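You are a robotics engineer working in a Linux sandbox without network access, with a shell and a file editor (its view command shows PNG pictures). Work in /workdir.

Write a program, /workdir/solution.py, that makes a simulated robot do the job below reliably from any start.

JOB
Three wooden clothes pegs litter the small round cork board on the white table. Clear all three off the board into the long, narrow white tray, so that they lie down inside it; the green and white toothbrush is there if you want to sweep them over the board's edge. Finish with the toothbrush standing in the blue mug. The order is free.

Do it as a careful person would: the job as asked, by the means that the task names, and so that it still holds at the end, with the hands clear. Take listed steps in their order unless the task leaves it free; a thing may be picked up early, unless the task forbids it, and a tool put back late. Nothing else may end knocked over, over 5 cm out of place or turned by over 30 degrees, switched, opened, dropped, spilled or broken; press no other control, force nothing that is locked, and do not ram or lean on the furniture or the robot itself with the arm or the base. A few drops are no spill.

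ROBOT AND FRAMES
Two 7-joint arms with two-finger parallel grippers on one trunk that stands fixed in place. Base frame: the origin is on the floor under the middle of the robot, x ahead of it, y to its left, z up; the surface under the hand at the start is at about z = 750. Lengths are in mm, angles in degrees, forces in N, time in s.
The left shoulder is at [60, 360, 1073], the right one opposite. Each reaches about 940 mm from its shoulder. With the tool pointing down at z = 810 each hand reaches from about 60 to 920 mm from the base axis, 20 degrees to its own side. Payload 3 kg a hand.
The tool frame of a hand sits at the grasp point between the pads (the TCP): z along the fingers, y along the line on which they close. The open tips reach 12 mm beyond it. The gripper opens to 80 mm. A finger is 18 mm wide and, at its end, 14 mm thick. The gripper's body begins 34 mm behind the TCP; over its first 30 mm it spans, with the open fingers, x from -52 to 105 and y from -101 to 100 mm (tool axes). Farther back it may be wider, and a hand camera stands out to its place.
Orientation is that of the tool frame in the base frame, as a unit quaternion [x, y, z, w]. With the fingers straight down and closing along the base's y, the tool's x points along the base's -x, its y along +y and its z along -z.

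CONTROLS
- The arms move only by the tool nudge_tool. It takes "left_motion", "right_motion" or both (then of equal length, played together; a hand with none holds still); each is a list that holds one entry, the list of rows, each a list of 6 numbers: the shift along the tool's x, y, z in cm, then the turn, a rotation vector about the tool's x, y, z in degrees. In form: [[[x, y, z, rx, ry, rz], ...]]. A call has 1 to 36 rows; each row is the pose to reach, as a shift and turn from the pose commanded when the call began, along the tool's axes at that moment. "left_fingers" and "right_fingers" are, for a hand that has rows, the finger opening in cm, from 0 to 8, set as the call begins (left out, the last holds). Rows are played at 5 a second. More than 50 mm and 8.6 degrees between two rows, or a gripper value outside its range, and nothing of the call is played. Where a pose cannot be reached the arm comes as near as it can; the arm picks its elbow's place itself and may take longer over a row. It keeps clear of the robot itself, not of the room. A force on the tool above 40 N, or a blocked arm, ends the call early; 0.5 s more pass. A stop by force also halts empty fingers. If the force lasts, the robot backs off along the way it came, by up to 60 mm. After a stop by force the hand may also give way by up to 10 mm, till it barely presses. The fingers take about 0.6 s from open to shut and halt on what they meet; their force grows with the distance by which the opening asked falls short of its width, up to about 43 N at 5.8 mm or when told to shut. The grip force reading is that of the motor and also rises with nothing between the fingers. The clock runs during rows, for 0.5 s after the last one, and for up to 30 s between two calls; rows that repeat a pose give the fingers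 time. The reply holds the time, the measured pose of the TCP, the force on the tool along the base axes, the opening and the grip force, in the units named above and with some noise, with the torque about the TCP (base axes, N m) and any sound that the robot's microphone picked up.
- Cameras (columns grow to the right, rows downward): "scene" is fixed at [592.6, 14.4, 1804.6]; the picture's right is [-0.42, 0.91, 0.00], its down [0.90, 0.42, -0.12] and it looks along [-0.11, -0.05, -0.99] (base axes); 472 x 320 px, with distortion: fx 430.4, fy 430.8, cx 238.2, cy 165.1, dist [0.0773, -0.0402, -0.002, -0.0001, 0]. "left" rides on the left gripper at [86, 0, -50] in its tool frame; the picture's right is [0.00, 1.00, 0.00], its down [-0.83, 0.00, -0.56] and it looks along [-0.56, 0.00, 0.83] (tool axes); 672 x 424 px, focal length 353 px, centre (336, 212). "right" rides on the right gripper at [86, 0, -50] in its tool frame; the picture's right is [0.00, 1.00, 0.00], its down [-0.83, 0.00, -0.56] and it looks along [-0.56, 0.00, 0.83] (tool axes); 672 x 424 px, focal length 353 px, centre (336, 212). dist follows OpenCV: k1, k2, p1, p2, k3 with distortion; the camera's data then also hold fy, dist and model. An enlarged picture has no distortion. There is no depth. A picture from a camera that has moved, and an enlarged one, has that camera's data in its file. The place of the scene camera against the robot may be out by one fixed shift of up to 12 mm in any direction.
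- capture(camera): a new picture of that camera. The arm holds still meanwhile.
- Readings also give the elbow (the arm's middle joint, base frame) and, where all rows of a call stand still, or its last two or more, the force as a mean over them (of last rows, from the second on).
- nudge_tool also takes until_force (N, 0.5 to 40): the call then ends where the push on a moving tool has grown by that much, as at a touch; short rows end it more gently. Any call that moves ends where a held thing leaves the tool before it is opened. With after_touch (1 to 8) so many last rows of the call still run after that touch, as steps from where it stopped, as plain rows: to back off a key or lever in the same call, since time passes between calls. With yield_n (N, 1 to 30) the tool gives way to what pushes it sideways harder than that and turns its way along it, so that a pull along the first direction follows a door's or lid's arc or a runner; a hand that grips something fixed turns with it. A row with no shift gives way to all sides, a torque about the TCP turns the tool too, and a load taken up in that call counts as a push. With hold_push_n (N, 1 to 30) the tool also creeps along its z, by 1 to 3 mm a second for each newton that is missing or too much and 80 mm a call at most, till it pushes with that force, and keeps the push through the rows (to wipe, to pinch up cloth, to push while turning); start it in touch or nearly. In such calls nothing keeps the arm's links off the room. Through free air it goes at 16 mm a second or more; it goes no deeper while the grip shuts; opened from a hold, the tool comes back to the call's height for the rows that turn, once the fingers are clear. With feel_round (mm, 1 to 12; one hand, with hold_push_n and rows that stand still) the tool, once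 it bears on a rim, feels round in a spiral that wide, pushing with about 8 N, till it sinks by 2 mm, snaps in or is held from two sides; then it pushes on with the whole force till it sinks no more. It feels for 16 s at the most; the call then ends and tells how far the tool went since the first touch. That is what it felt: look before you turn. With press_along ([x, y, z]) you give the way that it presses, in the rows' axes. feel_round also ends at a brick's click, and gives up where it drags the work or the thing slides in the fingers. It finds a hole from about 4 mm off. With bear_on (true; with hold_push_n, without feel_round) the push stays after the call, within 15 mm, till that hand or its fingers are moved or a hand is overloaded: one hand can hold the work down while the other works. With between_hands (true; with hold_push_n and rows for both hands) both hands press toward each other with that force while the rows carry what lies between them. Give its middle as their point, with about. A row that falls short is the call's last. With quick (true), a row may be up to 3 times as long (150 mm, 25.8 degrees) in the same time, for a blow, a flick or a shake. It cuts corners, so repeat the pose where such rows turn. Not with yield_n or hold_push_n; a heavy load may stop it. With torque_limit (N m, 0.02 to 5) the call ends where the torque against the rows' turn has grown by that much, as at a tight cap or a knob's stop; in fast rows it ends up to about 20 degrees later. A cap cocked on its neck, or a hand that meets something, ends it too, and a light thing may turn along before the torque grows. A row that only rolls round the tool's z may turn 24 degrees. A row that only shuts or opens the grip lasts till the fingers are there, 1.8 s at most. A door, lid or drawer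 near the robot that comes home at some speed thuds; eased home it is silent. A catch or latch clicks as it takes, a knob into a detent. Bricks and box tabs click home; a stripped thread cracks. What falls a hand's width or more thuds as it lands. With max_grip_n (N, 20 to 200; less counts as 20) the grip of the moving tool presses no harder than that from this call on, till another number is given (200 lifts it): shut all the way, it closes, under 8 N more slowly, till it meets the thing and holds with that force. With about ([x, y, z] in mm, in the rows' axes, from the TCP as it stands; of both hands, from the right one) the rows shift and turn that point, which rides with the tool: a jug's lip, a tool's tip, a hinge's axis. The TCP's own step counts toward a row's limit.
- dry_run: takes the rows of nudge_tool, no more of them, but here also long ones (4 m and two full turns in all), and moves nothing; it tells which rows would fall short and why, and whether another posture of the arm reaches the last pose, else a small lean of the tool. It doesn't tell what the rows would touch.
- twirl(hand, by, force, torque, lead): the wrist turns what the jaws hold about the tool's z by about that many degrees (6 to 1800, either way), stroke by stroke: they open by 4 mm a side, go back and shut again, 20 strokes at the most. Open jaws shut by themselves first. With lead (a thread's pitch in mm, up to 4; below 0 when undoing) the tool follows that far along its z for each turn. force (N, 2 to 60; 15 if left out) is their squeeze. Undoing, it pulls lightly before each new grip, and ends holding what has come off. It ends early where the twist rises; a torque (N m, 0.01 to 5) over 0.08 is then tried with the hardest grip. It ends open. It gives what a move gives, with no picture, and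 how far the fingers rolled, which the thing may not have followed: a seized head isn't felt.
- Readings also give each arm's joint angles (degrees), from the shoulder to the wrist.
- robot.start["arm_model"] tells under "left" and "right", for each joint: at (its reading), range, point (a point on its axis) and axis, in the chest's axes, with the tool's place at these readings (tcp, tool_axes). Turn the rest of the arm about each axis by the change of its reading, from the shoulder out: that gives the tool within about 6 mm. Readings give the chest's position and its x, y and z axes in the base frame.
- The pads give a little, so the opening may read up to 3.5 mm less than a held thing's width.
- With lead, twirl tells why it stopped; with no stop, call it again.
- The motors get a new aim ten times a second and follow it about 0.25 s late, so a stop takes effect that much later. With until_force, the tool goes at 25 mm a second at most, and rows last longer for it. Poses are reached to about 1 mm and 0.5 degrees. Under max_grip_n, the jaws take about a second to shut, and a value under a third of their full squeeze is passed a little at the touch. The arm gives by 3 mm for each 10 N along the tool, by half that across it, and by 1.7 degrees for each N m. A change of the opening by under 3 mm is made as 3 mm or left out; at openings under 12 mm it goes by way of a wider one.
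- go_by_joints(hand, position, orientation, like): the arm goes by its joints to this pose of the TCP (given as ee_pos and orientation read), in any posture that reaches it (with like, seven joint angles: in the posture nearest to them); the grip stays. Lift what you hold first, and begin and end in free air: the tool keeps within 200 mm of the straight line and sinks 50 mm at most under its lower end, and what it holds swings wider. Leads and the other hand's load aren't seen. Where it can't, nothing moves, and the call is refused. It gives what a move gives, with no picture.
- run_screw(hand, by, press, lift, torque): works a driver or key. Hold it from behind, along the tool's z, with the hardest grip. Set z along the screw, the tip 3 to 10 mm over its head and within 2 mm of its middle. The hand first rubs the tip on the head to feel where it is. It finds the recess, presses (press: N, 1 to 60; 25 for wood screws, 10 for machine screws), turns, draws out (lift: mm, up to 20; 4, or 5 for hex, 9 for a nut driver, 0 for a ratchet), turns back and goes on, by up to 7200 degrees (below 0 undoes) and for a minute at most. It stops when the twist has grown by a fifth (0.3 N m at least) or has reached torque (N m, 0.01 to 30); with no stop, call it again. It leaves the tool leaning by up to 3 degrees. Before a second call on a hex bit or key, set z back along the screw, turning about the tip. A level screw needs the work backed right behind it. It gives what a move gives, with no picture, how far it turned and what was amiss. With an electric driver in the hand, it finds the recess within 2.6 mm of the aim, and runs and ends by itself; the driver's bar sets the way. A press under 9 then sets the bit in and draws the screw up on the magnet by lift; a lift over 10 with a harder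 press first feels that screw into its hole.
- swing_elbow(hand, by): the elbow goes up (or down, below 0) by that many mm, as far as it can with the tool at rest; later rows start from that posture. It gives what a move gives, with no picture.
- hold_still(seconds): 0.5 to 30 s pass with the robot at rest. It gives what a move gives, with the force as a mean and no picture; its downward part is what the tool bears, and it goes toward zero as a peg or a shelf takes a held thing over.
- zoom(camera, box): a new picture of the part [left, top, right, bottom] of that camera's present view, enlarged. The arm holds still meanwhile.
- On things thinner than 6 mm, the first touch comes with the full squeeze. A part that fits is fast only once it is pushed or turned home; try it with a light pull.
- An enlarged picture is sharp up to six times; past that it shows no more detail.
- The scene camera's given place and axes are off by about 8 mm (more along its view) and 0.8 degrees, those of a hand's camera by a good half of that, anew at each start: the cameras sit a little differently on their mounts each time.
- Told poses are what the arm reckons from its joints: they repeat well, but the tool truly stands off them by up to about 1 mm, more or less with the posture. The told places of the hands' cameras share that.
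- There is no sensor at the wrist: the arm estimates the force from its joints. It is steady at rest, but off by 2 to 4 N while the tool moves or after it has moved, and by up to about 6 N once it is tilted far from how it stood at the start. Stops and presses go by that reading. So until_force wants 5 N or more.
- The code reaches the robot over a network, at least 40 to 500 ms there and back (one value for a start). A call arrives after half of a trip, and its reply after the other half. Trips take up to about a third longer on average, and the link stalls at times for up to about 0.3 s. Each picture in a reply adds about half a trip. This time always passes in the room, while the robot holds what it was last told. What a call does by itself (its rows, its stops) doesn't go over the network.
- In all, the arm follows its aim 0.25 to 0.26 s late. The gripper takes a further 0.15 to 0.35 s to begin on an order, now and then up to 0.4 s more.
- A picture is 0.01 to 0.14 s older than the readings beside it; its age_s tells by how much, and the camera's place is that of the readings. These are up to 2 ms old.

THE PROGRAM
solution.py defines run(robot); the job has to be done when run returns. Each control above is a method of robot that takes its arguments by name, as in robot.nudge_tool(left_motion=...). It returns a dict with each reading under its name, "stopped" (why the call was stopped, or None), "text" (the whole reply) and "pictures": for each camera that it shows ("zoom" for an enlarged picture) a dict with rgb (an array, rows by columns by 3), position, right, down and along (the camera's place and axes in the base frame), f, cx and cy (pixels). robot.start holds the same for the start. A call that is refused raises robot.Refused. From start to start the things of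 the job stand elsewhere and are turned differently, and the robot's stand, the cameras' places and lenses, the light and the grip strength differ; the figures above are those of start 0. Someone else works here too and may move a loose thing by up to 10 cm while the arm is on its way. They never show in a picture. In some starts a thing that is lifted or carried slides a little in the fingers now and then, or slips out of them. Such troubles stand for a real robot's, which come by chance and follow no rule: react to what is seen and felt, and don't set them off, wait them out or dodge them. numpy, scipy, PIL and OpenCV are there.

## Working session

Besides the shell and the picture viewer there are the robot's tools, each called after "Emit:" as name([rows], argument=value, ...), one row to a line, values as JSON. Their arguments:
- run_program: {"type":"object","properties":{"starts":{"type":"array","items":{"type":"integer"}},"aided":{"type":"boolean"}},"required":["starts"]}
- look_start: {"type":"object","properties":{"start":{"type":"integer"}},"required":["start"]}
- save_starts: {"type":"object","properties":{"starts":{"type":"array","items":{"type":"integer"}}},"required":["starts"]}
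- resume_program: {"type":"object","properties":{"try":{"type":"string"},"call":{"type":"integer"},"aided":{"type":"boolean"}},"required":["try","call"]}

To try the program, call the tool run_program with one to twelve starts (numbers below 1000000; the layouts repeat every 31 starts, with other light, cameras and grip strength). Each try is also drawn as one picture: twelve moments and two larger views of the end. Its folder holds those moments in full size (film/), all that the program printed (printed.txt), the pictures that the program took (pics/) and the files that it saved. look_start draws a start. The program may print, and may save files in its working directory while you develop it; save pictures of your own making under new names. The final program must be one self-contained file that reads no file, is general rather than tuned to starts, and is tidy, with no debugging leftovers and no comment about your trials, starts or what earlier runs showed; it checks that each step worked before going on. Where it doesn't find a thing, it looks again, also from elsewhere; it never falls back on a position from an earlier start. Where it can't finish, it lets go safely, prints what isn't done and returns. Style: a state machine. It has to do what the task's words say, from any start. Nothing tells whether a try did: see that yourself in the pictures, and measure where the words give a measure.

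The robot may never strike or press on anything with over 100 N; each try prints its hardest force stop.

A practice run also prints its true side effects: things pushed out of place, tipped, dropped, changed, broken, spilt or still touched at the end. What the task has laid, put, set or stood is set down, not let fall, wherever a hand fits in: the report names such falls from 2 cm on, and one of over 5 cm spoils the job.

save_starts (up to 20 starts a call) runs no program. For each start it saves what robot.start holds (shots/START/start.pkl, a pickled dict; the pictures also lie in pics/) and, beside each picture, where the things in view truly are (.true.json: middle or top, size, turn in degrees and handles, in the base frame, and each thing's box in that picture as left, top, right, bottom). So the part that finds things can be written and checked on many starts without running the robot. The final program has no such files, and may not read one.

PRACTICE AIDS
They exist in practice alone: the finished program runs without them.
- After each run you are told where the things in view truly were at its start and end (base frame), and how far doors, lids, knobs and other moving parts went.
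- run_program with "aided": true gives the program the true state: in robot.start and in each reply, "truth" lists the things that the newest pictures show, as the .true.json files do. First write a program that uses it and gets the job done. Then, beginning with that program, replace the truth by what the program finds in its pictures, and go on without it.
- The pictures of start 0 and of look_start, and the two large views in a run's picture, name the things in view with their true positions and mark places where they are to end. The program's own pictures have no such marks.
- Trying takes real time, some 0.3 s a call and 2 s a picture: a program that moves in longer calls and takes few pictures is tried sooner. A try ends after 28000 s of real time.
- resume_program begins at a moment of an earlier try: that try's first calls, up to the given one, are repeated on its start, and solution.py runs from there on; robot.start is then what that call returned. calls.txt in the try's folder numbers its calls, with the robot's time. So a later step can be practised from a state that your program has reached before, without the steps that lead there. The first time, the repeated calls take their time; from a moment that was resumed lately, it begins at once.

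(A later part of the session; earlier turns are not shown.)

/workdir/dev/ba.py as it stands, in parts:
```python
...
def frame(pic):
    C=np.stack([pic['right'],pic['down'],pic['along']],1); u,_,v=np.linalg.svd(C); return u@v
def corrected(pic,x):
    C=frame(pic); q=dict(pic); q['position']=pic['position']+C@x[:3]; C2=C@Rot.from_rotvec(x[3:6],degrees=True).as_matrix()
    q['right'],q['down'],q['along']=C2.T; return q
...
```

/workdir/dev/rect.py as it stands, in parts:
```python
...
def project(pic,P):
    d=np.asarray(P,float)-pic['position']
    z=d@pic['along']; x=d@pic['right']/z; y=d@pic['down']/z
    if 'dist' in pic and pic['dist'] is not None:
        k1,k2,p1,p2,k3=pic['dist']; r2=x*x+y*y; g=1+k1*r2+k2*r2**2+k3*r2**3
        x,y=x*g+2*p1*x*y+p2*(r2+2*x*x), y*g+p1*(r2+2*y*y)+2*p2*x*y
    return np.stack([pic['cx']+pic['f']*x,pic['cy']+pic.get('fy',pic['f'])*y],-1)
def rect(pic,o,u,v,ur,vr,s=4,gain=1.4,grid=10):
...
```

View /workdir/view/a.png

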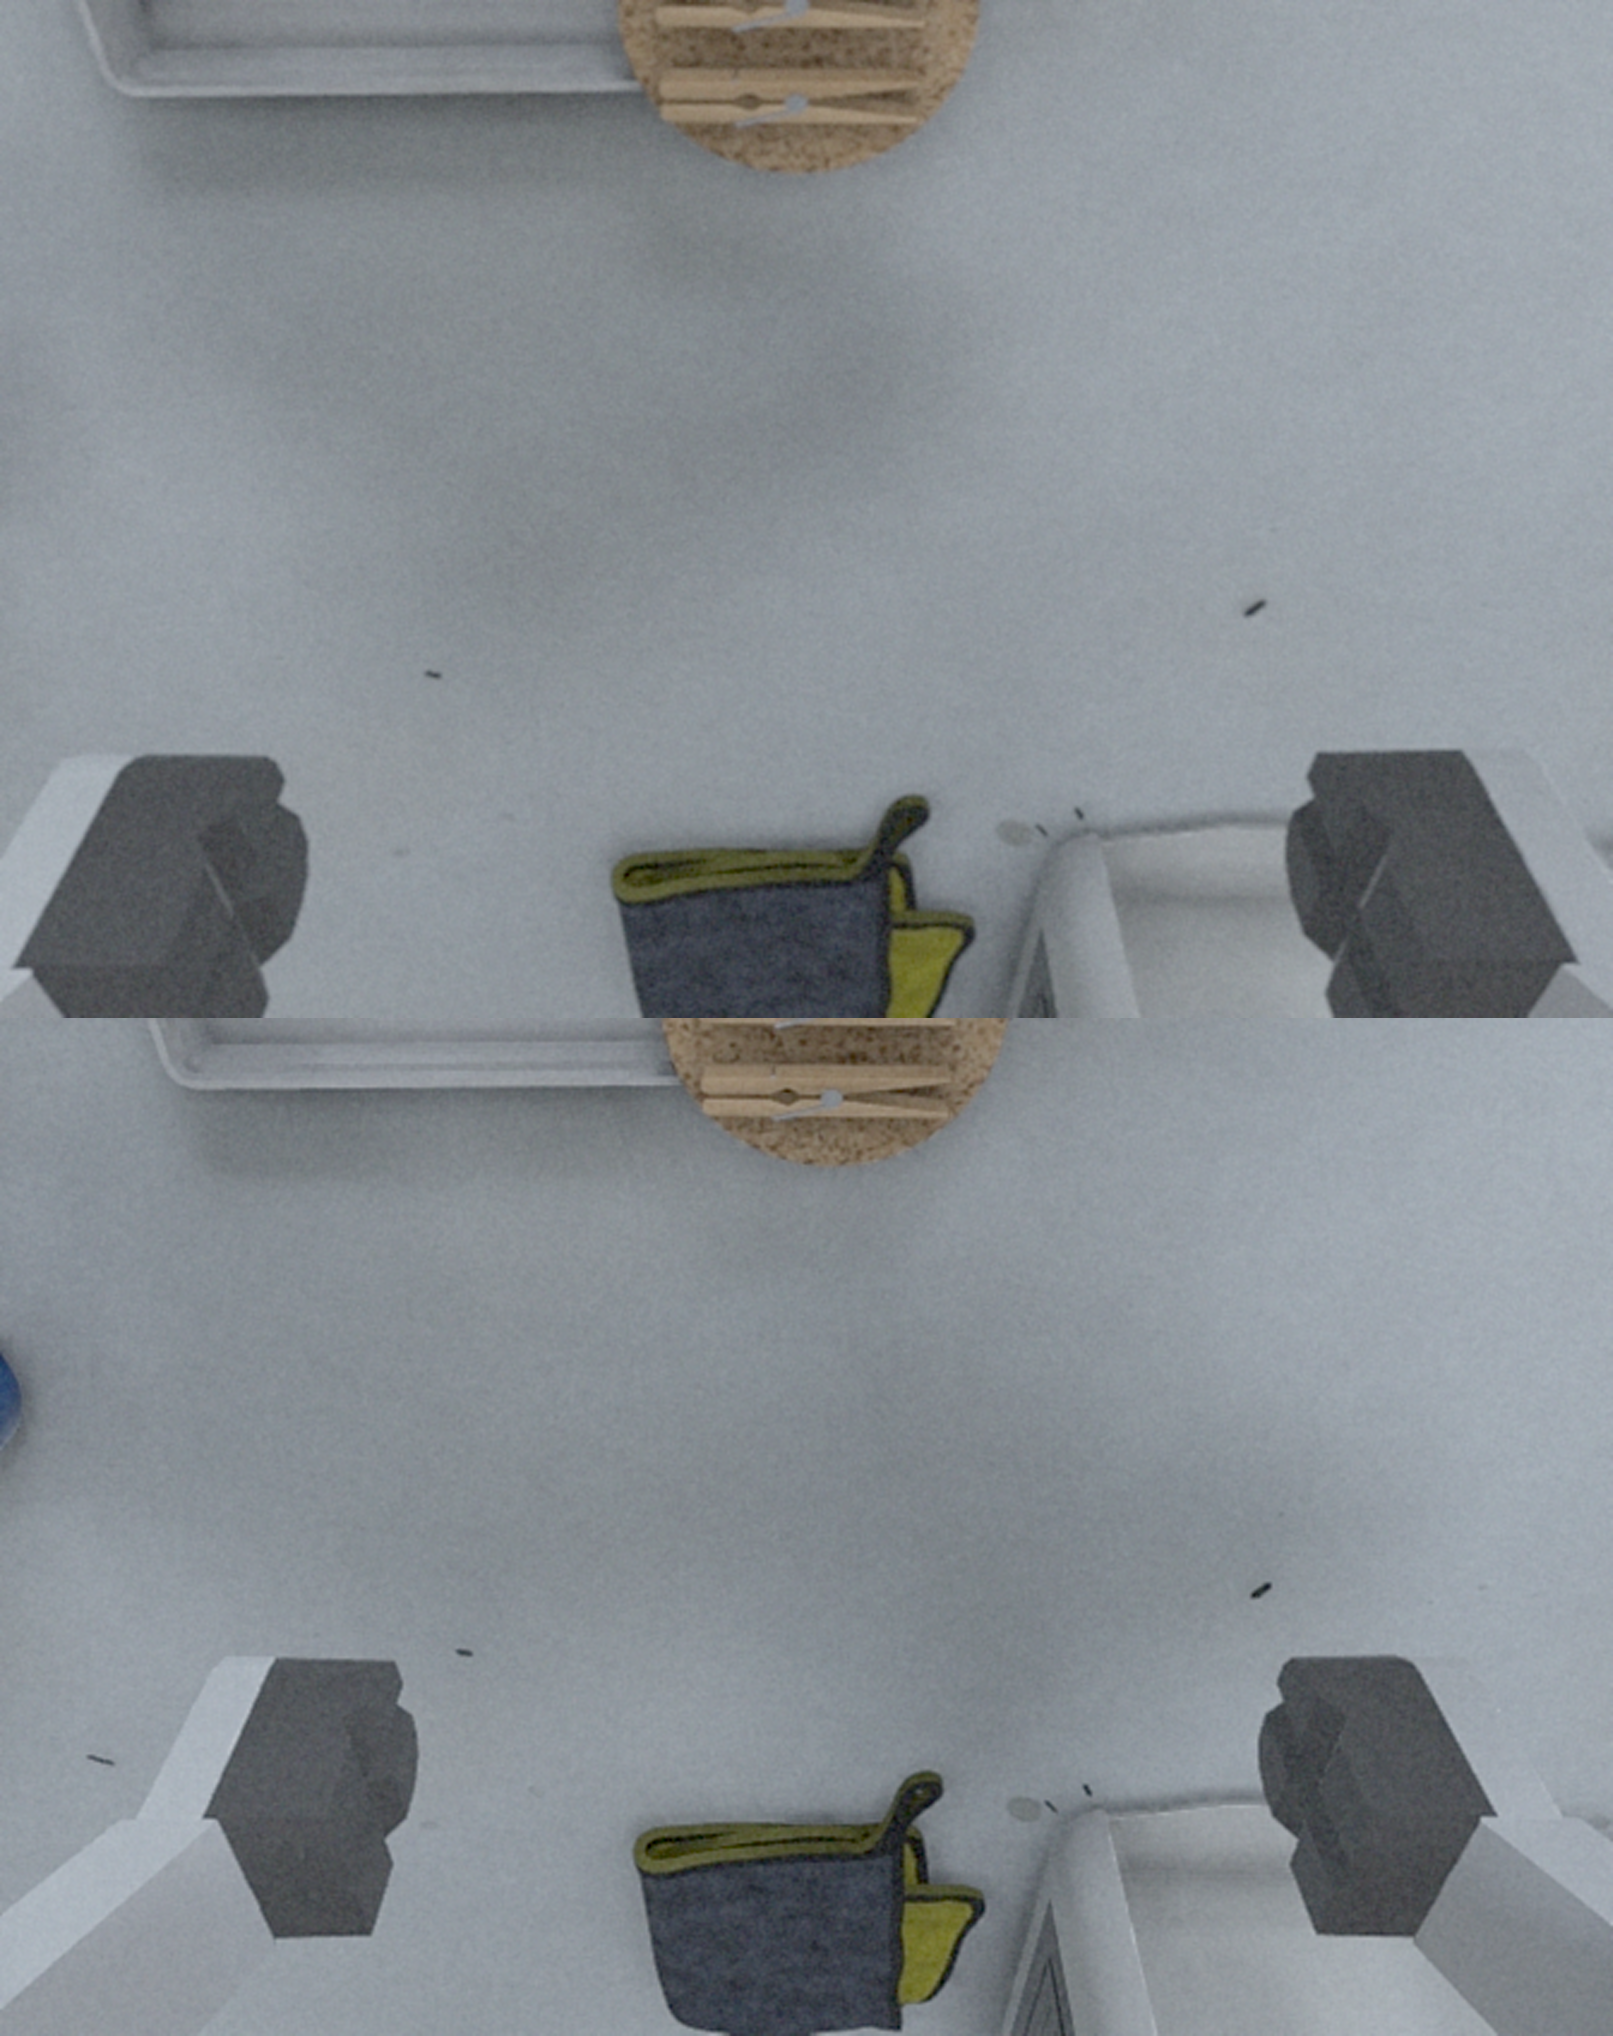

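```bash
cd /workdir; cat > dev/pad.py <<'E'
import sys; sys.path.insert(0,'dev')
from ba import *
cal=pickle.load(open('dev/cal.pkl','rb'))
C0=np.array([[0,1,0],[-0.8268,0,-0.5625],[-0.5625,0,0.8268]]).T
def toolcam(e,x):
    h=e['cam']; R=Rot.from_quat(e['state'][h+'_orientation']).as_matrix(); p=np.array(e['state'][h+'_ee_pos'])
    pic=dict(e['pic']); 
    if x is None: print(np.round(R.T@(pic['position']-p),2),np.round(R.T@pic['along'],4),np.round(R.T@pic['right'],4),pic['f'],pic['cx'],pic['cy']); return
    pic['position']=np.array([86.,0,-50]); pic['right'],pic['down'],pic['along']=C0.T
    return corrected(pic,x)
if __name__=='__main__':
  for s in(2,28,18):
    L=pickle.load(open(f'runs/004_start{s}/log.pkl','rb'))
    for e in L:
        if e['tag']=='fingz80': toolcam(e,None)
  L=pickle.load(open(f'runs/004_start2/log.pkl','rb'))
  e=[e for e in L if e['tag']=='fingz80' and e['cam']=='right'][0]
  pic=toolcam(e,cal[2,'right'])
  g=cv2.GaussianBlur(pic['rgb'][...,1],(0,0),0.8); m=(g<65).astype(np.uint8)
  cs,_=cv2.findContours(m,cv2.RETR_EXTERNAL,cv2.CHAIN_APPROX_NONE)
  for c in cs:
    if cv2.contourArea(c)>3000 and c[:,0,1].min()>230 and c[:,0,1].max()<400:
        print('pad')
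        for u,v in cv2.approxPolyDP(c,1.3,True)[:,0]:
            d=pic['along']+pic['right']*(u+.5-pic['cx'])/pic['f']+pic['down']*(v+.5-pic['cy'])/pic['f']; o=pic['position']
            f=lambda k,val:np.round(o+d*(val-o[k])/d[k],1)
            print(u,v,'x=8.75',f(0,8.75),'y',f(1,40*np.sign(d[1])),'z=-8',f(2,-8))
E
python3 dev/pad.py
```

```text
[ 86.     0.63 -49.8 ] [-5.628e-01 -5.000e-04  8.266e-01] [-1.e-04  1.e+00  6.e-04] 494.7 330.4 127.2
[ 86.     0.63 -49.8 ] [-5.628e-01 -5.000e-04  8.266e-01] [-1.e-04  1.e+00  6.e-04] 494.7 330.4 127.2
[ 86.7   0.6 -50.2] [-0.5627 -0.002   0.8266] [-0.0012  1.      0.0014] 494.7 330.4 127.2
[ 86.7   0.6 -50.2] [-0.5628 -0.002   0.8266] [-0.0012  1.      0.0014] 494.7 330.4 127.2
[ 86.9    0.1  -49.87] [-0.5613 -0.0009  0.8276] [-6.e-04  1.e+00  8.e-04] 494.7 330.4 127.2
[ 86.9    0.2  -49.87] [-0.5613 -0.0009  0.8276] [-6.e-04  1.e+00  8.e-04] 494.7 330.4 127.2
[ 86.7  -0.3 -50.2] [-0.5618 -0.0011  0.8273] [-1.e-03  1.e+00  7.e-04] 494.7 330.4 127.2
[ 86.7  -0.3 -50.2] [-0.5617 -0.0011  0.8273] [-9.e-04  1.e+00  7.e-04] 494.7 330.4 127.2
[ 85.6   0.1 -50.2] [-5.621e-01  8.000e-04  8.270e-01] [ 0.     1.    -0.001] 494.7 330.4 127.2
[ 85.6   0.1 -50.2] [-5.621e-01  8.000e-04  8.271e-01] [ 0.     1.    -0.001] 494.7 330.4 127.2
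[ 86.2    0.15 -50.36] [-0.5624  0.0015  0.8269] [ 0.0011  1.     -0.001 ] 494.7 330.4 127.2
[ 86.1    0.25 -50.16] [-0.5624  0.0015  0.8269] [ 0.001   1.     -0.0011] 494.7 330.4 127.2
pad
115 267 x=8.75 [  8.8 -49.   10.1] y [ 25.1 -40.   -3.3] z=-8 [ 30.8 -36.9  -8. ]
85 332 x=8.75 [  8.8 -49.1  -4.8] y [ 25.3 -40.  -15.4] z=-8 [ 13.8 -46.4  -8. ]
92 335 x=8.75 [  8.8 -47.6  -5.4] y [ 23.  -40.  -14.4] z=-8 [ 12.9 -45.4  -8. ]
114 382 x=8.75 [  8.8 -40.5 -14. ] y [  9.8 -40.  -14.5] z=-8 [ -2.5 -45.5  -8. ]
152 382 x=8.75 [  8.8 -34.1 -14. ] y [ -7.4 -40.   -5.4] z=-8 [ -2.5 -38.2  -8. ]
155 379 x=8.75 [  8.8 -33.7 -13.5] y [ -8.6 -40.   -4.2] z=-8 [ -1.5 -37.4  -8. ]
163 353 x=8.75 [  8.8 -33.7  -8.8] y [ -8.7 -40.    1.5] z=-8 [  7.3 -34.2  -8. ]
160 341 x=8.75 [  8.8 -34.8  -6.6] y [ -4.9 -40.    1.9] z=-8 [ 11.1 -34.   -8. ]
169 332 x=8.75 [  8.8 -33.7  -4.8] y [ -8.6 -40.    6.4] z=-8 [ 13.8 -31.9  -8. ]
173 313 x=8.75 [  8.8 -34.   -0.8] y [ -7.6 -40.   10.5] z=-8 [ 19.2 -30.2  -8. ]
172 294 x=8.75 [  8.8 -35.3   3.5] y [ -3.5 -40.   12.5] z=-8 [ 24.2 -29.4  -8. ]
165 286 x=8.75 [  8.8 -37.2   5.3] y [  1.9 -40.   10.6] z=-8 [ 26.2 -30.1  -8. ]
167 276 x=8.75 [  8.8 -37.5   7.8] y [  2.6 -40.   12.7] z=-8 [ 28.6 -29.3  -8. ]
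164 268 x=8.75 [  8.8 -38.7   9.8] y [  5.6 -40.   12.4] z=-8 [ 30.5 -29.4  -8. ]
pad
537 267 x=8.75 [ 8.8 38.7 10. ] y [ 6.2 40.  12. ] z=-8 [30.6 27.5 -8. ]
532 275 x=8.75 [ 8.8 37.   7.9] y [ 2.7 40.  12.8] z=-8 [28.7 27.1 -8. ]
534 285 x=8.75 [ 8.8 36.6  5.5] y [ 1.8 40.  10.8] z=-8 [26.3 28.  -8. ]
527 290 x=8.75 [ 8.8 34.8  4.3] y [-2.4 40.  12.7] z=-8 [25.1 27.2 -8. ]
524 307 x=8.75 [ 8.8 33.   0.4] y [-7.1 40.  11.6] z=-8 [20.7 27.7 -8. ]
526 325 x=8.75 [ 8.8 32.1 -3.4] y [-9.4 40.   8.6] z=-8 [15.7 29.1 -8. ]
530 332 x=8.75 [ 8.8 32.4 -4.8] y [-8.7 40.   6.3] z=-8 [13.7 30.2 -8. ]
541 342 x=8.75 [ 8.8 33.7 -6.8] y [-5.1 40.   1.8] z=-8 [10.7 32.8 -8. ]
537 353 x=8.75 [ 8.8 32.3 -8.9] y [-9.  40.   1.6] z=-8 [ 7.3 32.9 -8. ]
549 381 x=8.75 [  8.8  32.6 -13.9] y [-8.1 40.  -4.9] z=-8 [-2.2 37.4 -8. ]
590 382 x=8.75 [  8.8  39.4 -14. ] y [  7.6  40.  -13.4] z=-8 [-2.6 45.3 -8. ]
616 333 x=8.75 [ 8.8 48.  -5. ] y [ 21.5  40.  -13.2] z=-8 [13.4 45.1 -8. ]
622 330 x=8.75 [ 8.8 49.3 -4.4] y [ 23.3  40.  -13.8] z=-8 [14.3 45.8 -8. ]
587 268 x=8.75 [ 8.8 48.9  9.7] y [22.8 40.  -1.8] z=-8 [30.4 35.1 -8. ]
582 266 x=8.75 [ 8.8 48.1 10.2] y [21.7 40.  -0.5] z=-8 [30.8 34.3 -8. ]
```

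```bash
cd /workdir; cat > dev/pad2.py <<'E'
import sys; sys.path.insert(0,'dev')
from pad import *
for s,h in((2,'right'),(28,'left'),(28,'right')):
    L=pickle.load(open(f'runs/004_start{s}/log.pkl','rb'))
    out=[]
    for e in L:
        if e['cam']==h and e['tag']=='ba':
            R=Rot.from_quat(e['state'][h+'_orientation']).as_matrix(); p=np.array(e['state'][h+'_ee_pos'])
            out.append(np.r_[R.T@(e['pic']['position']-p),Rot.from_matrix(C0.T@R.T@frame(e['pic'])).as_rotvec(degrees=True)])
    print(s,h,'mean',np.round(np.mean(out,0),2),'sd',np.round(np.std(out,0),2))
    ims=[]
    for e in L:
        if e['cam']==h and e['tag'] in('fingz80','fingz20') and len(ims)<2:
            pic=toolcam(e,cal[s,h]); w=e['state'][h+'_width']
            for sg in(-1,1):
                pass
            ims.append(np.hstack([rect(pic,[8.75,sg*w/2,0],[0,1,0],[0,0,-1],(-20,20),(-16,10),s=12,gain=2.0,grid=5) for sg in (-1,1)]))
    cv2.imwrite(f'view/p{s}{h}.png',np.hstack(ims)[...,::-1])
cv2.imwrite('view/a.png',np.vstack([cv2.imread(f'view/p{n}.png') for n in('2right','28left','28right')]))
E
python3 dev/pad2.py
```

```text
2 right mean [ 8.646e+01  2.500e-01 -5.015e+01  3.000e-02 -2.000e-02  4.000e-02] sd [0.12 0.27 0.13 0.04 0.03 0.05]
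28 left mean [ 8.640e+01  7.000e-02 -4.986e+01  4.000e-02 -4.000e-02  2.000e-02] sd [0.39 0.43 0.16 0.06 0.05 0.05]
28 right mean [ 8.641e+01  1.000e-02 -5.017e+01  2.000e-02 -2.000e-02  3.000e-02] sd [0.3  0.31 0.2  0.04 0.05 0.05]
```

View /workdir/view/a.png

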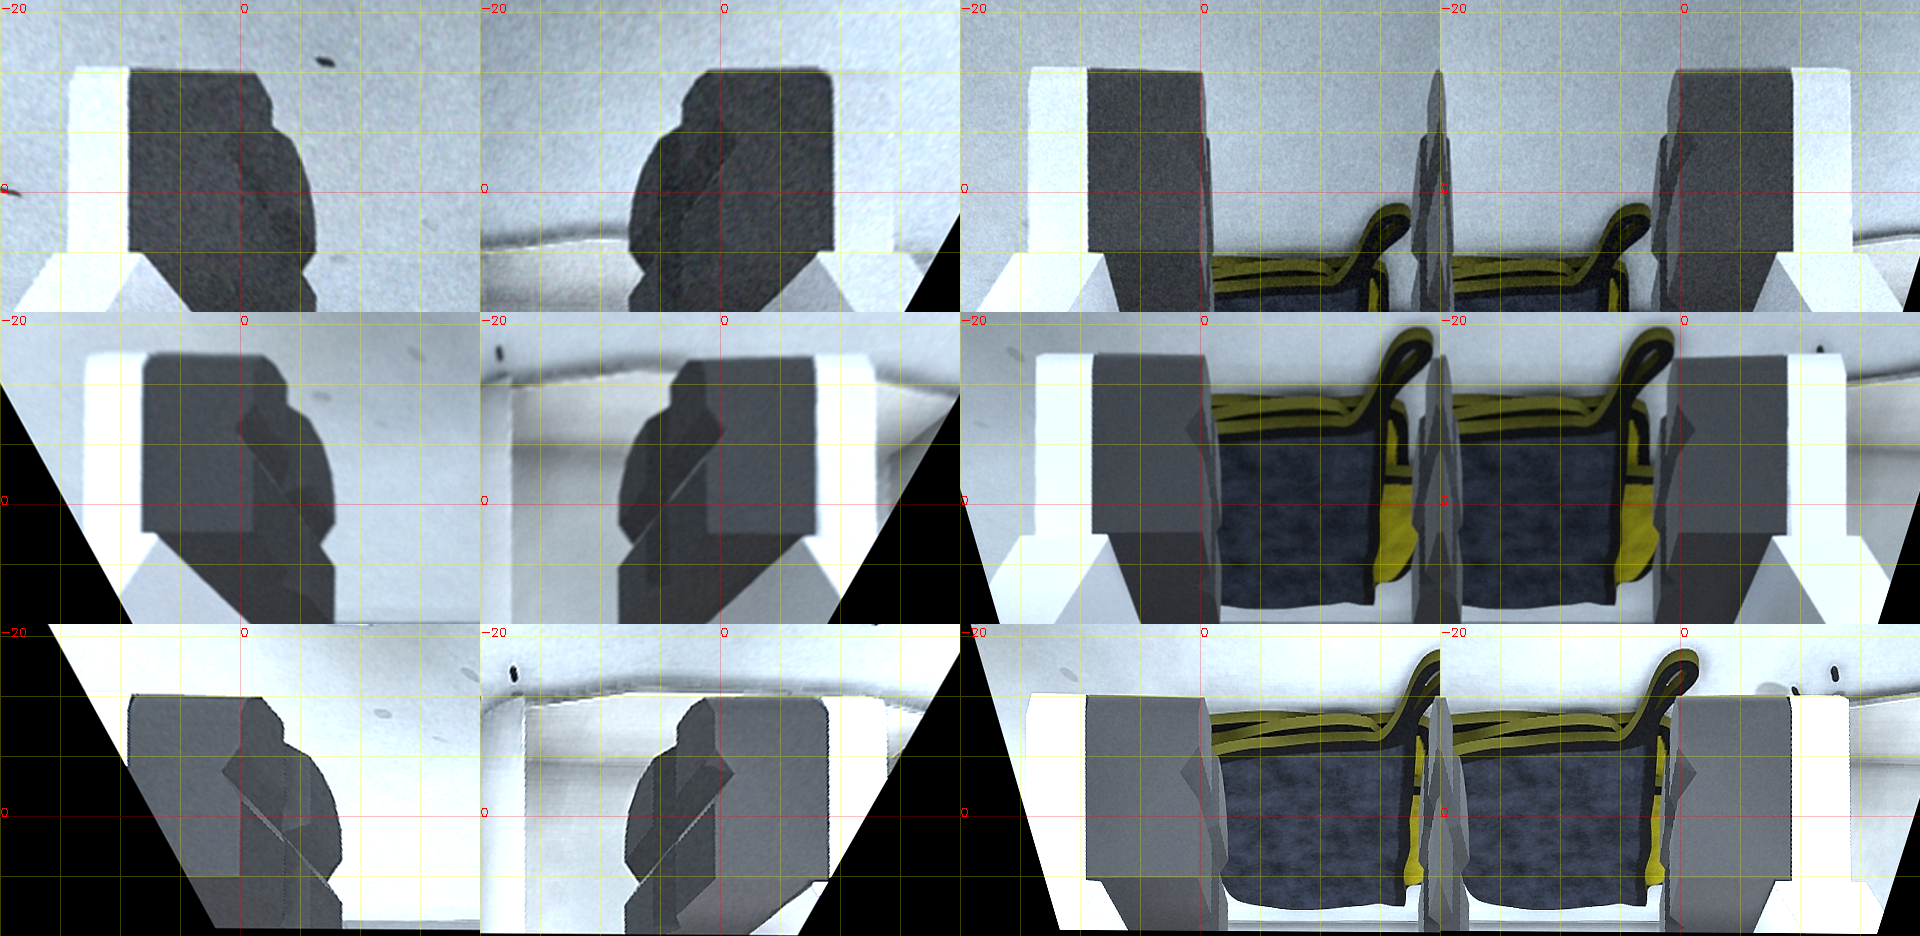

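```bash
cd /workdir; cat > dev/ba.py <<'E'
import os; os.environ['OMP_NUM_THREADS']='1'; os.environ['OPENBLAS_NUM_THREADS']='1'
import sys; sys.path.insert(0,'dev')
from rect import *
from scipy.spatial.transform import Rotation as Rot
from scipy.optimize import least_squares
def frame(pic):
    C=np.stack([pic['right'],pic['down'],pic['along']],1); u,_,v=np.linalg.svd(C); return u@v
def corrected(pic,x):
    C=frame(pic); q=dict(pic); q['position']=pic['position']+C@x[:3]; C2=C@Rot.from_rotvec(x[3:6],degrees=True).as_matrix()
    q['right'],q['down'],q['along']=C2.T
    if len(x)>6: q['f']=pic['f']*(1+x[6]/100)
    return q
def ba(views,co,x0=None,fsig=10,verbose=True):
    s=3; x=np.zeros(7) if x0 is None else np.array(x0,float)
    for it in range(2):
        F=[]
        for e in views:
            pic=corrected(e['pic'],x)
            im=rect(pic,[co[0],co[1],779],[1,0,0],[0,1,0],(-65,65),(-65,65),s=s,grid=0)
            mask=((im[...,0].astype(int)-im[...,2])>15).astype(np.uint8); mask=cv2.erode(cv2.morphologyEx(mask,cv2.MORPH_CLOSE,np.ones((21,21))),np.ones((11,11)))
            g=cv2.GaussianBlur(cv2.cvtColor(im,cv2.COLOR_RGB2GRAY),(0,0),1.0)
            F.append((g,mask,pic))
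        ref=int(np.argmin([f[2]['along'][2] for f in F]))
        pts=cv2.goodFeaturesToTrack(F[ref][0],80,0.01,10,mask=F[ref][1]).reshape(-1,2)
        obs=[]
        for vi,(g,mask,pic) in enumerate(F):
            for pi,p in enumerate(pts):
                a,b=int(p[0]),int(p[1]); r=9; w=30 if it==0 else 5
                if min(a,b)<r+w or max(a,b)>=g.shape[0]-r-w: continue
                t=F[ref][0][b-r:b+r+1,a-r:a+r+1]
                m=cv2.matchTemplate(g[b-r-w:b+r+w+1,a-r-w:a+r+w+1],t,cv2.TM_CCOEFF_NORMED)
                j,i=np.unravel_index(m.argmax(),m.shape)
                if m.max()<0.85 or min(i,j)==0 or max(i,j)==2*w: continue
                di=0.5*(m[j,i-1]-m[j,i+1])/(m[j,i-1]-2*m[j,i]+m[j,i+1]); dj=0.5*(m[j-1,i]-m[j+1,i])/(m[j-1,i]-2*m[j,i]+m[j+1,i])
                P=np.array([co[0]-65+(a+i-w+di)/s,co[1]-65+(b+j-w+dj)/s,779])
                obs.append((vi,pi,*project(pic,P)))
        obs=np.array(obs); vi=obs[:,0].astype(int); pi=obs[:,1].astype(int)
        cnt=np.bincount(pi,minlength=len(pts)); keep=cnt[pi]>=4; obs,vi,pi=obs[keep],vi[keep],pi[keep]
        ids,pi=np.unique(pi,return_inverse=True); P0=np.c_[co[0]-65+pts[ids,0]/s,co[1]-65+pts[ids,1]/s,np.full(len(ids),779.)]
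        nv=len(views)
        def res(z):
            P=z[7+3*nv:].reshape(-1,3); out=np.zeros((len(obs),2)); dv=z[7:7+3*nv].reshape(-1,3)
            for k,e in enumerate(views):
                q=corrected(e['pic'],z[:7]); q['position']=q['position']+dv[k]; m=vi==k
                out[m]=project(q,P[pi[m]])-obs[m,2:]
            return np.r_[out.ravel()/0.3,dv.ravel()/0.3,(P[:,2]-779)/1.0,z[6]/fsig]
        r=least_squares(res,np.r_[x,np.zeros(3*nv),P0.ravel()],loss='cauchy' if it else 'soft_l1',max_nfev=30)
        x=r.x[:7]
    P=r.x[7+3*nv:].reshape(-1,3)
    if verbose: print(np.round(x,2),'n',np.bincount(vi),'medres %.3f'%(np.median(np.abs(r.fun[:2*len(obs)]))*0.3),'z %.2f'%np.median(P[:,2]),'dv',np.round(np.std(r.x[7:7+3*nv].reshape(-1,3),0),2))
    return x
if __name__=='__main__':
    out={}
    for s in (2,28,18):
        L=pickle.load(open(f'runs/004_start{s}/log.pkl','rb'))
        for h in('left','right'):
            V=[e for e in L if e['cam']==h and e['tag']=='ba']
            V=[e for e in V if np.linalg.norm(e['state'][h+'_contact_force'])<12]
            co=[t for e in V for t in e['truth'] if t['name']=='coaster'][0]['centre']
            print(s,h,end=' '); out[s,h]=ba(V,co,[0,0,10,0,0,0,0] if (s,h)==(2,'left') else None)
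    pickle.dump(out,open('dev/cal.pkl','wb'))
E
time python3 dev/ba.py
```

```text
2 left [ 0.19 -2.55  8.4   0.4  -0.33  0.65 -0.29] n [23 53 28 49 51 22 22 32 32] medres 0.087 z 778.86 dv [0.22 0.28 0.09]
2 right [-3.55 -0.2  -9.72 -0.58 -0.28  0.15  0.12] n [23 40 36 35 36 35 35 30 33] medres 0.055 z 778.89 dv [0.14 0.13 0.08]
28 left [-1.29 -0.35  0.76  0.32  0.22 -0.15  0.16] n [27 52 33 49 49 31 34 41 47] medres 0.068 z 778.93 dv [0.12 0.03 0.09]
28 right [ 2.14  2.1  11.19  0.04 -0.14  0.55  0.07] n [29 58 37 58 55 36 54 37 49] medres 0.039 z 778.94 dv [0.09 0.13 0.08]
18 left [-1.86  1.16 -5.22  0.4  -0.09  0.25  0.8 ] n [41 55 45 54 55 29 33 35 33] medres 0.054 z 778.88 dv [0.16 0.32 0.47]
18 right [ 1.33 -3.37 -0.84  0.13  0.17  0.1   0.  ] n [36 39 36 39 39 39 34 39 34] medres 0.028 z 779.00 dv [0.11 0.06 0.07]
real	0m32.315s
user	0m31.315s
sys	0m0.588s
```

```bash
cd /workdir; python3 - <<'E'
s=open('dev/ba.py').read()
s=s.replace("r=least_squares(res,np.r_[x,np.zeros(3*nv),P0.ravel()],loss='cauchy' if it else 'soft_l1',max_nfev=30)","""z=np.r_[x,np.zeros(3*nv),P0.ravel()]
        for k in range(14):
            f0=res(z); J=np.stack([(res(z+1e-4*np.eye(len(z))[j])-f0)/1e-4 for j in range(len(z))],1)
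            w=1/np.sqrt(1+(f0/max(1,30/2**k))**2); w[2*len(obs):]=1
            z=z-np.linalg.lstsq(J*w[:,None],f0*w,rcond=None)[0]
        class r: pass
        r.x=z; r.fun=res(z)""").replace("fsig=10","fsig=0.01")
open('dev/ba.py','w').write(s)
E
time python3 dev/ba.py; sed -i "s/for s,h in((2,'right'),(28,'left'),(28,'right'))/for s,h in cal/; s/for n in('2right','28left','28right')/for n in[str(a)+b for a,b in cal]/" dev/pad2.py; python3 dev/pad2.py >/dev/null; python3 -c "
import cv2; a=cv2.imread('view/a.png'); cv2.imwrite('view/a.png',cv2.resize(a,None,fx=0.6,fy=0.6,interpolation=cv2.INTER_AREA))"
```

```text
2 left [-0.38 -3.86 16.25  0.34 -0.11  0.37 -0.  ] n [21 60 30 56 55 19 22 37 27] medres 0.121 z 778.79 dv [0.2  0.22 0.13]
2 right [ -3.94   0.04 -10.04  -0.53  -0.2    0.26  -0.  ] n [25 38 33 32 34 34 36 32 18] medres 0.053 z 778.86 dv [0.17 0.1  0.08]
28 left [-1.21 -0.38  1.06  0.31  0.18 -0.08  0.  ] n [23 54 31 51 51 28 29 39 38] medres 0.074 z 778.89 dv [0.11 0.06 0.08]
28 right [ 2.08  2.09 11.38  0.05 -0.12  0.52  0.  ] n [30 58 38 57 54 38 54 40 50] medres 0.042 z 778.92 dv [0.09 0.12 0.09]
18 left [ -1.78   2.17 -11.01   0.41  -0.13   0.24   0.  ] n [40 52 45 52 52 29 33 37 32] medres 0.049 z 778.74 dv [0.11 0.14 0.07]
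18 right [ 1.35 -3.47 -0.88  0.11  0.17  0.08  0.  ] n [37 47 35 45 46 46 35 43 36] medres 0.028 z 778.96 dv [0.1  0.07 0.07]
real	0m20.708s
user	0m19.651s
sys	0m0.558s
```

View /workdir/view/a.png

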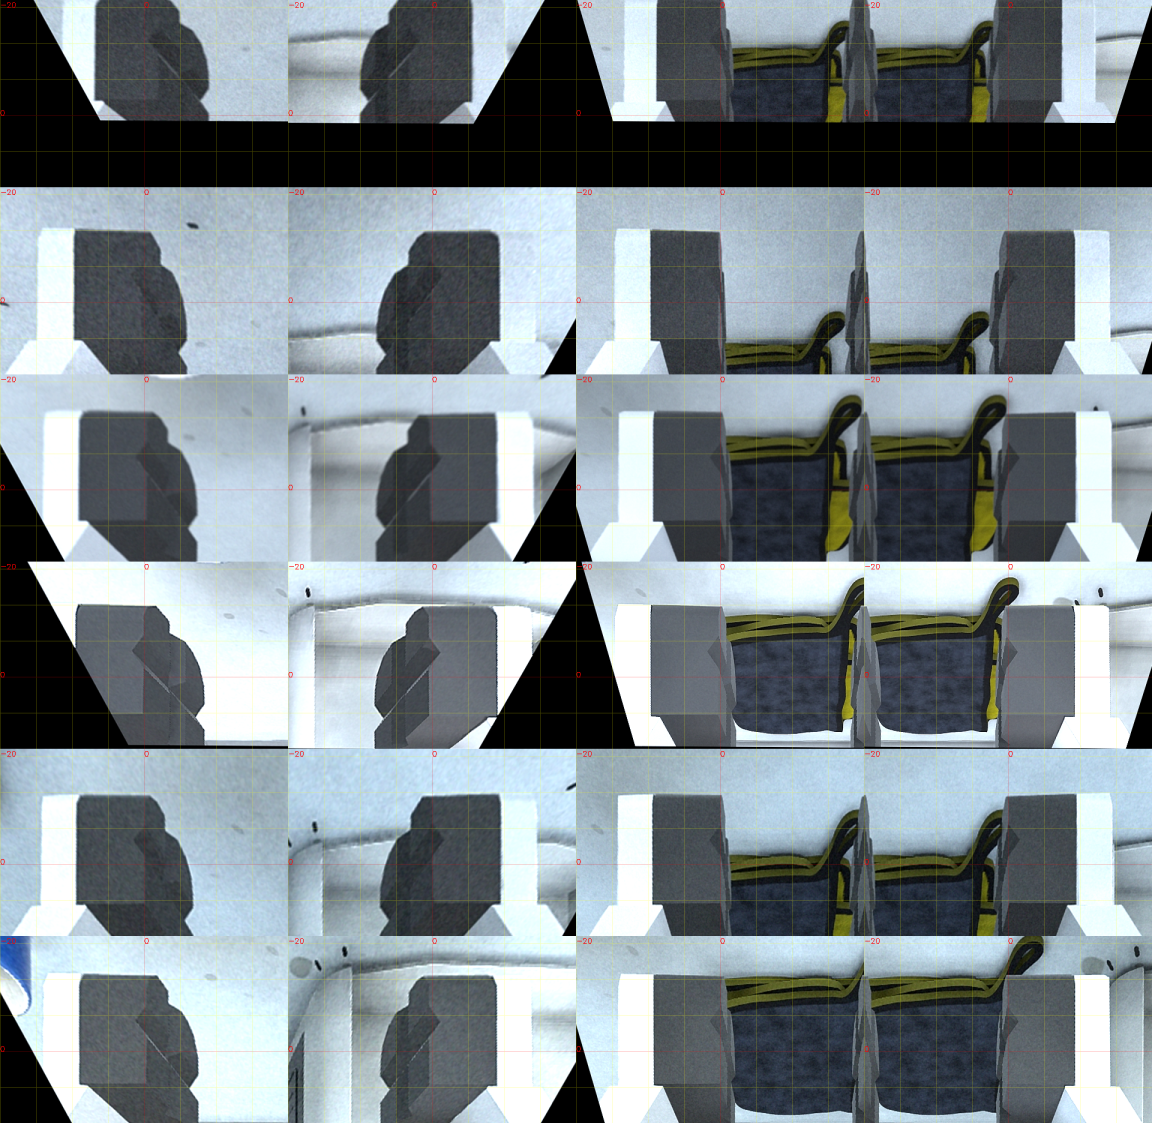

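```bash
cd /workdir; cat > dev/t1.py <<'E'
import sys; sys.path.insert(0,'dev')
from ba import *
cal=pickle.load(open('dev/cal.pkl','rb'))
rows=[]
for s,h in cal:
    L=pickle.load(open(f'runs/004_start{s}/log.pkl','rb'))
    V=[e for e in L if e['cam']==h and e['tag']=='ba']
    co=[t for e in V for t in e['truth'] if t['name']=='coaster'][0]
    a=np.radians(co['yaw']); u=[np.cos(a),np.sin(a),0]; v=[np.sin(a),-np.cos(a),0]
    pic=corrected(V[0]['pic'],cal[s,h])
    im=rect(pic,[*co['centre'][:2],789],u,v,(-55,55),(-55,55),s=3,gain=1,grid=0).astype(np.float32)
    g=cv2.GaussianBlur(im,(0,0),1.5); l=np.log(g+1)
    ref=np.median(np.r_[l[:20,:20].reshape(-1,3),l[-20:,:20].reshape(-1,3)],0); l=l-ref
    rb=l[...,0]-l[...,2]; rg=l[...,0]-l[...,1]
    cm=lambda x,lo,hi:cv2.applyColorMap(np.clip((x-lo)/(hi-lo)*255,0,255).astype(np.uint8),cv2.COLORMAP_JET)[...,::-1]
    rows.append(np.vstack([np.clip(im*1.4,0,255).astype(np.uint8),cm(rb,0.4,1.4),cm(rg,0.15,0.65)]))
cv2.imwrite('view/a.png',np.hstack(rows)[...,::-1])
L=pickle.load(open(f'runs/004_start18/log.pkl','rb')); h='right'
V=[e for e in L if e['cam']==h and e['tag']=='ba']
tr=[t for e in V for t in e['truth'] if t['name']=='drip tray'][0]
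a=np.radians(tr['yaw']); u=np.array([np.cos(a),np.sin(a),0]); v=np.array([np.sin(a),-np.cos(a),0])
out=[]
for i in (1,3,5,7):
    pic=corrected(V[i]['pic'],cal[18,h]); d=pic['position']-tr['centre']; print(i,d@u,d@v,pic['position'][2])
    out.append(np.hstack([rect(pic,[*tr['centre'][:2],z],u,v,(-50,125),(-45,45),s=4,gain=1.6,grid=10) for z in (773,752.5)]))
cv2.imwrite('view/b.png',np.vstack(out)[...,::-1])
E
python3 dev/t1.py
```

```text
1 -34.604475517399784 -10.476700003148727 989.1150950866459
3 -37.771454878103135 29.353159349055254 995.8741504029329
5 -37.7712697960632 29.353163156376088 995.8741337934243
7 -90.86136469720049 -26.102362845985915 1004.0957028845759
```

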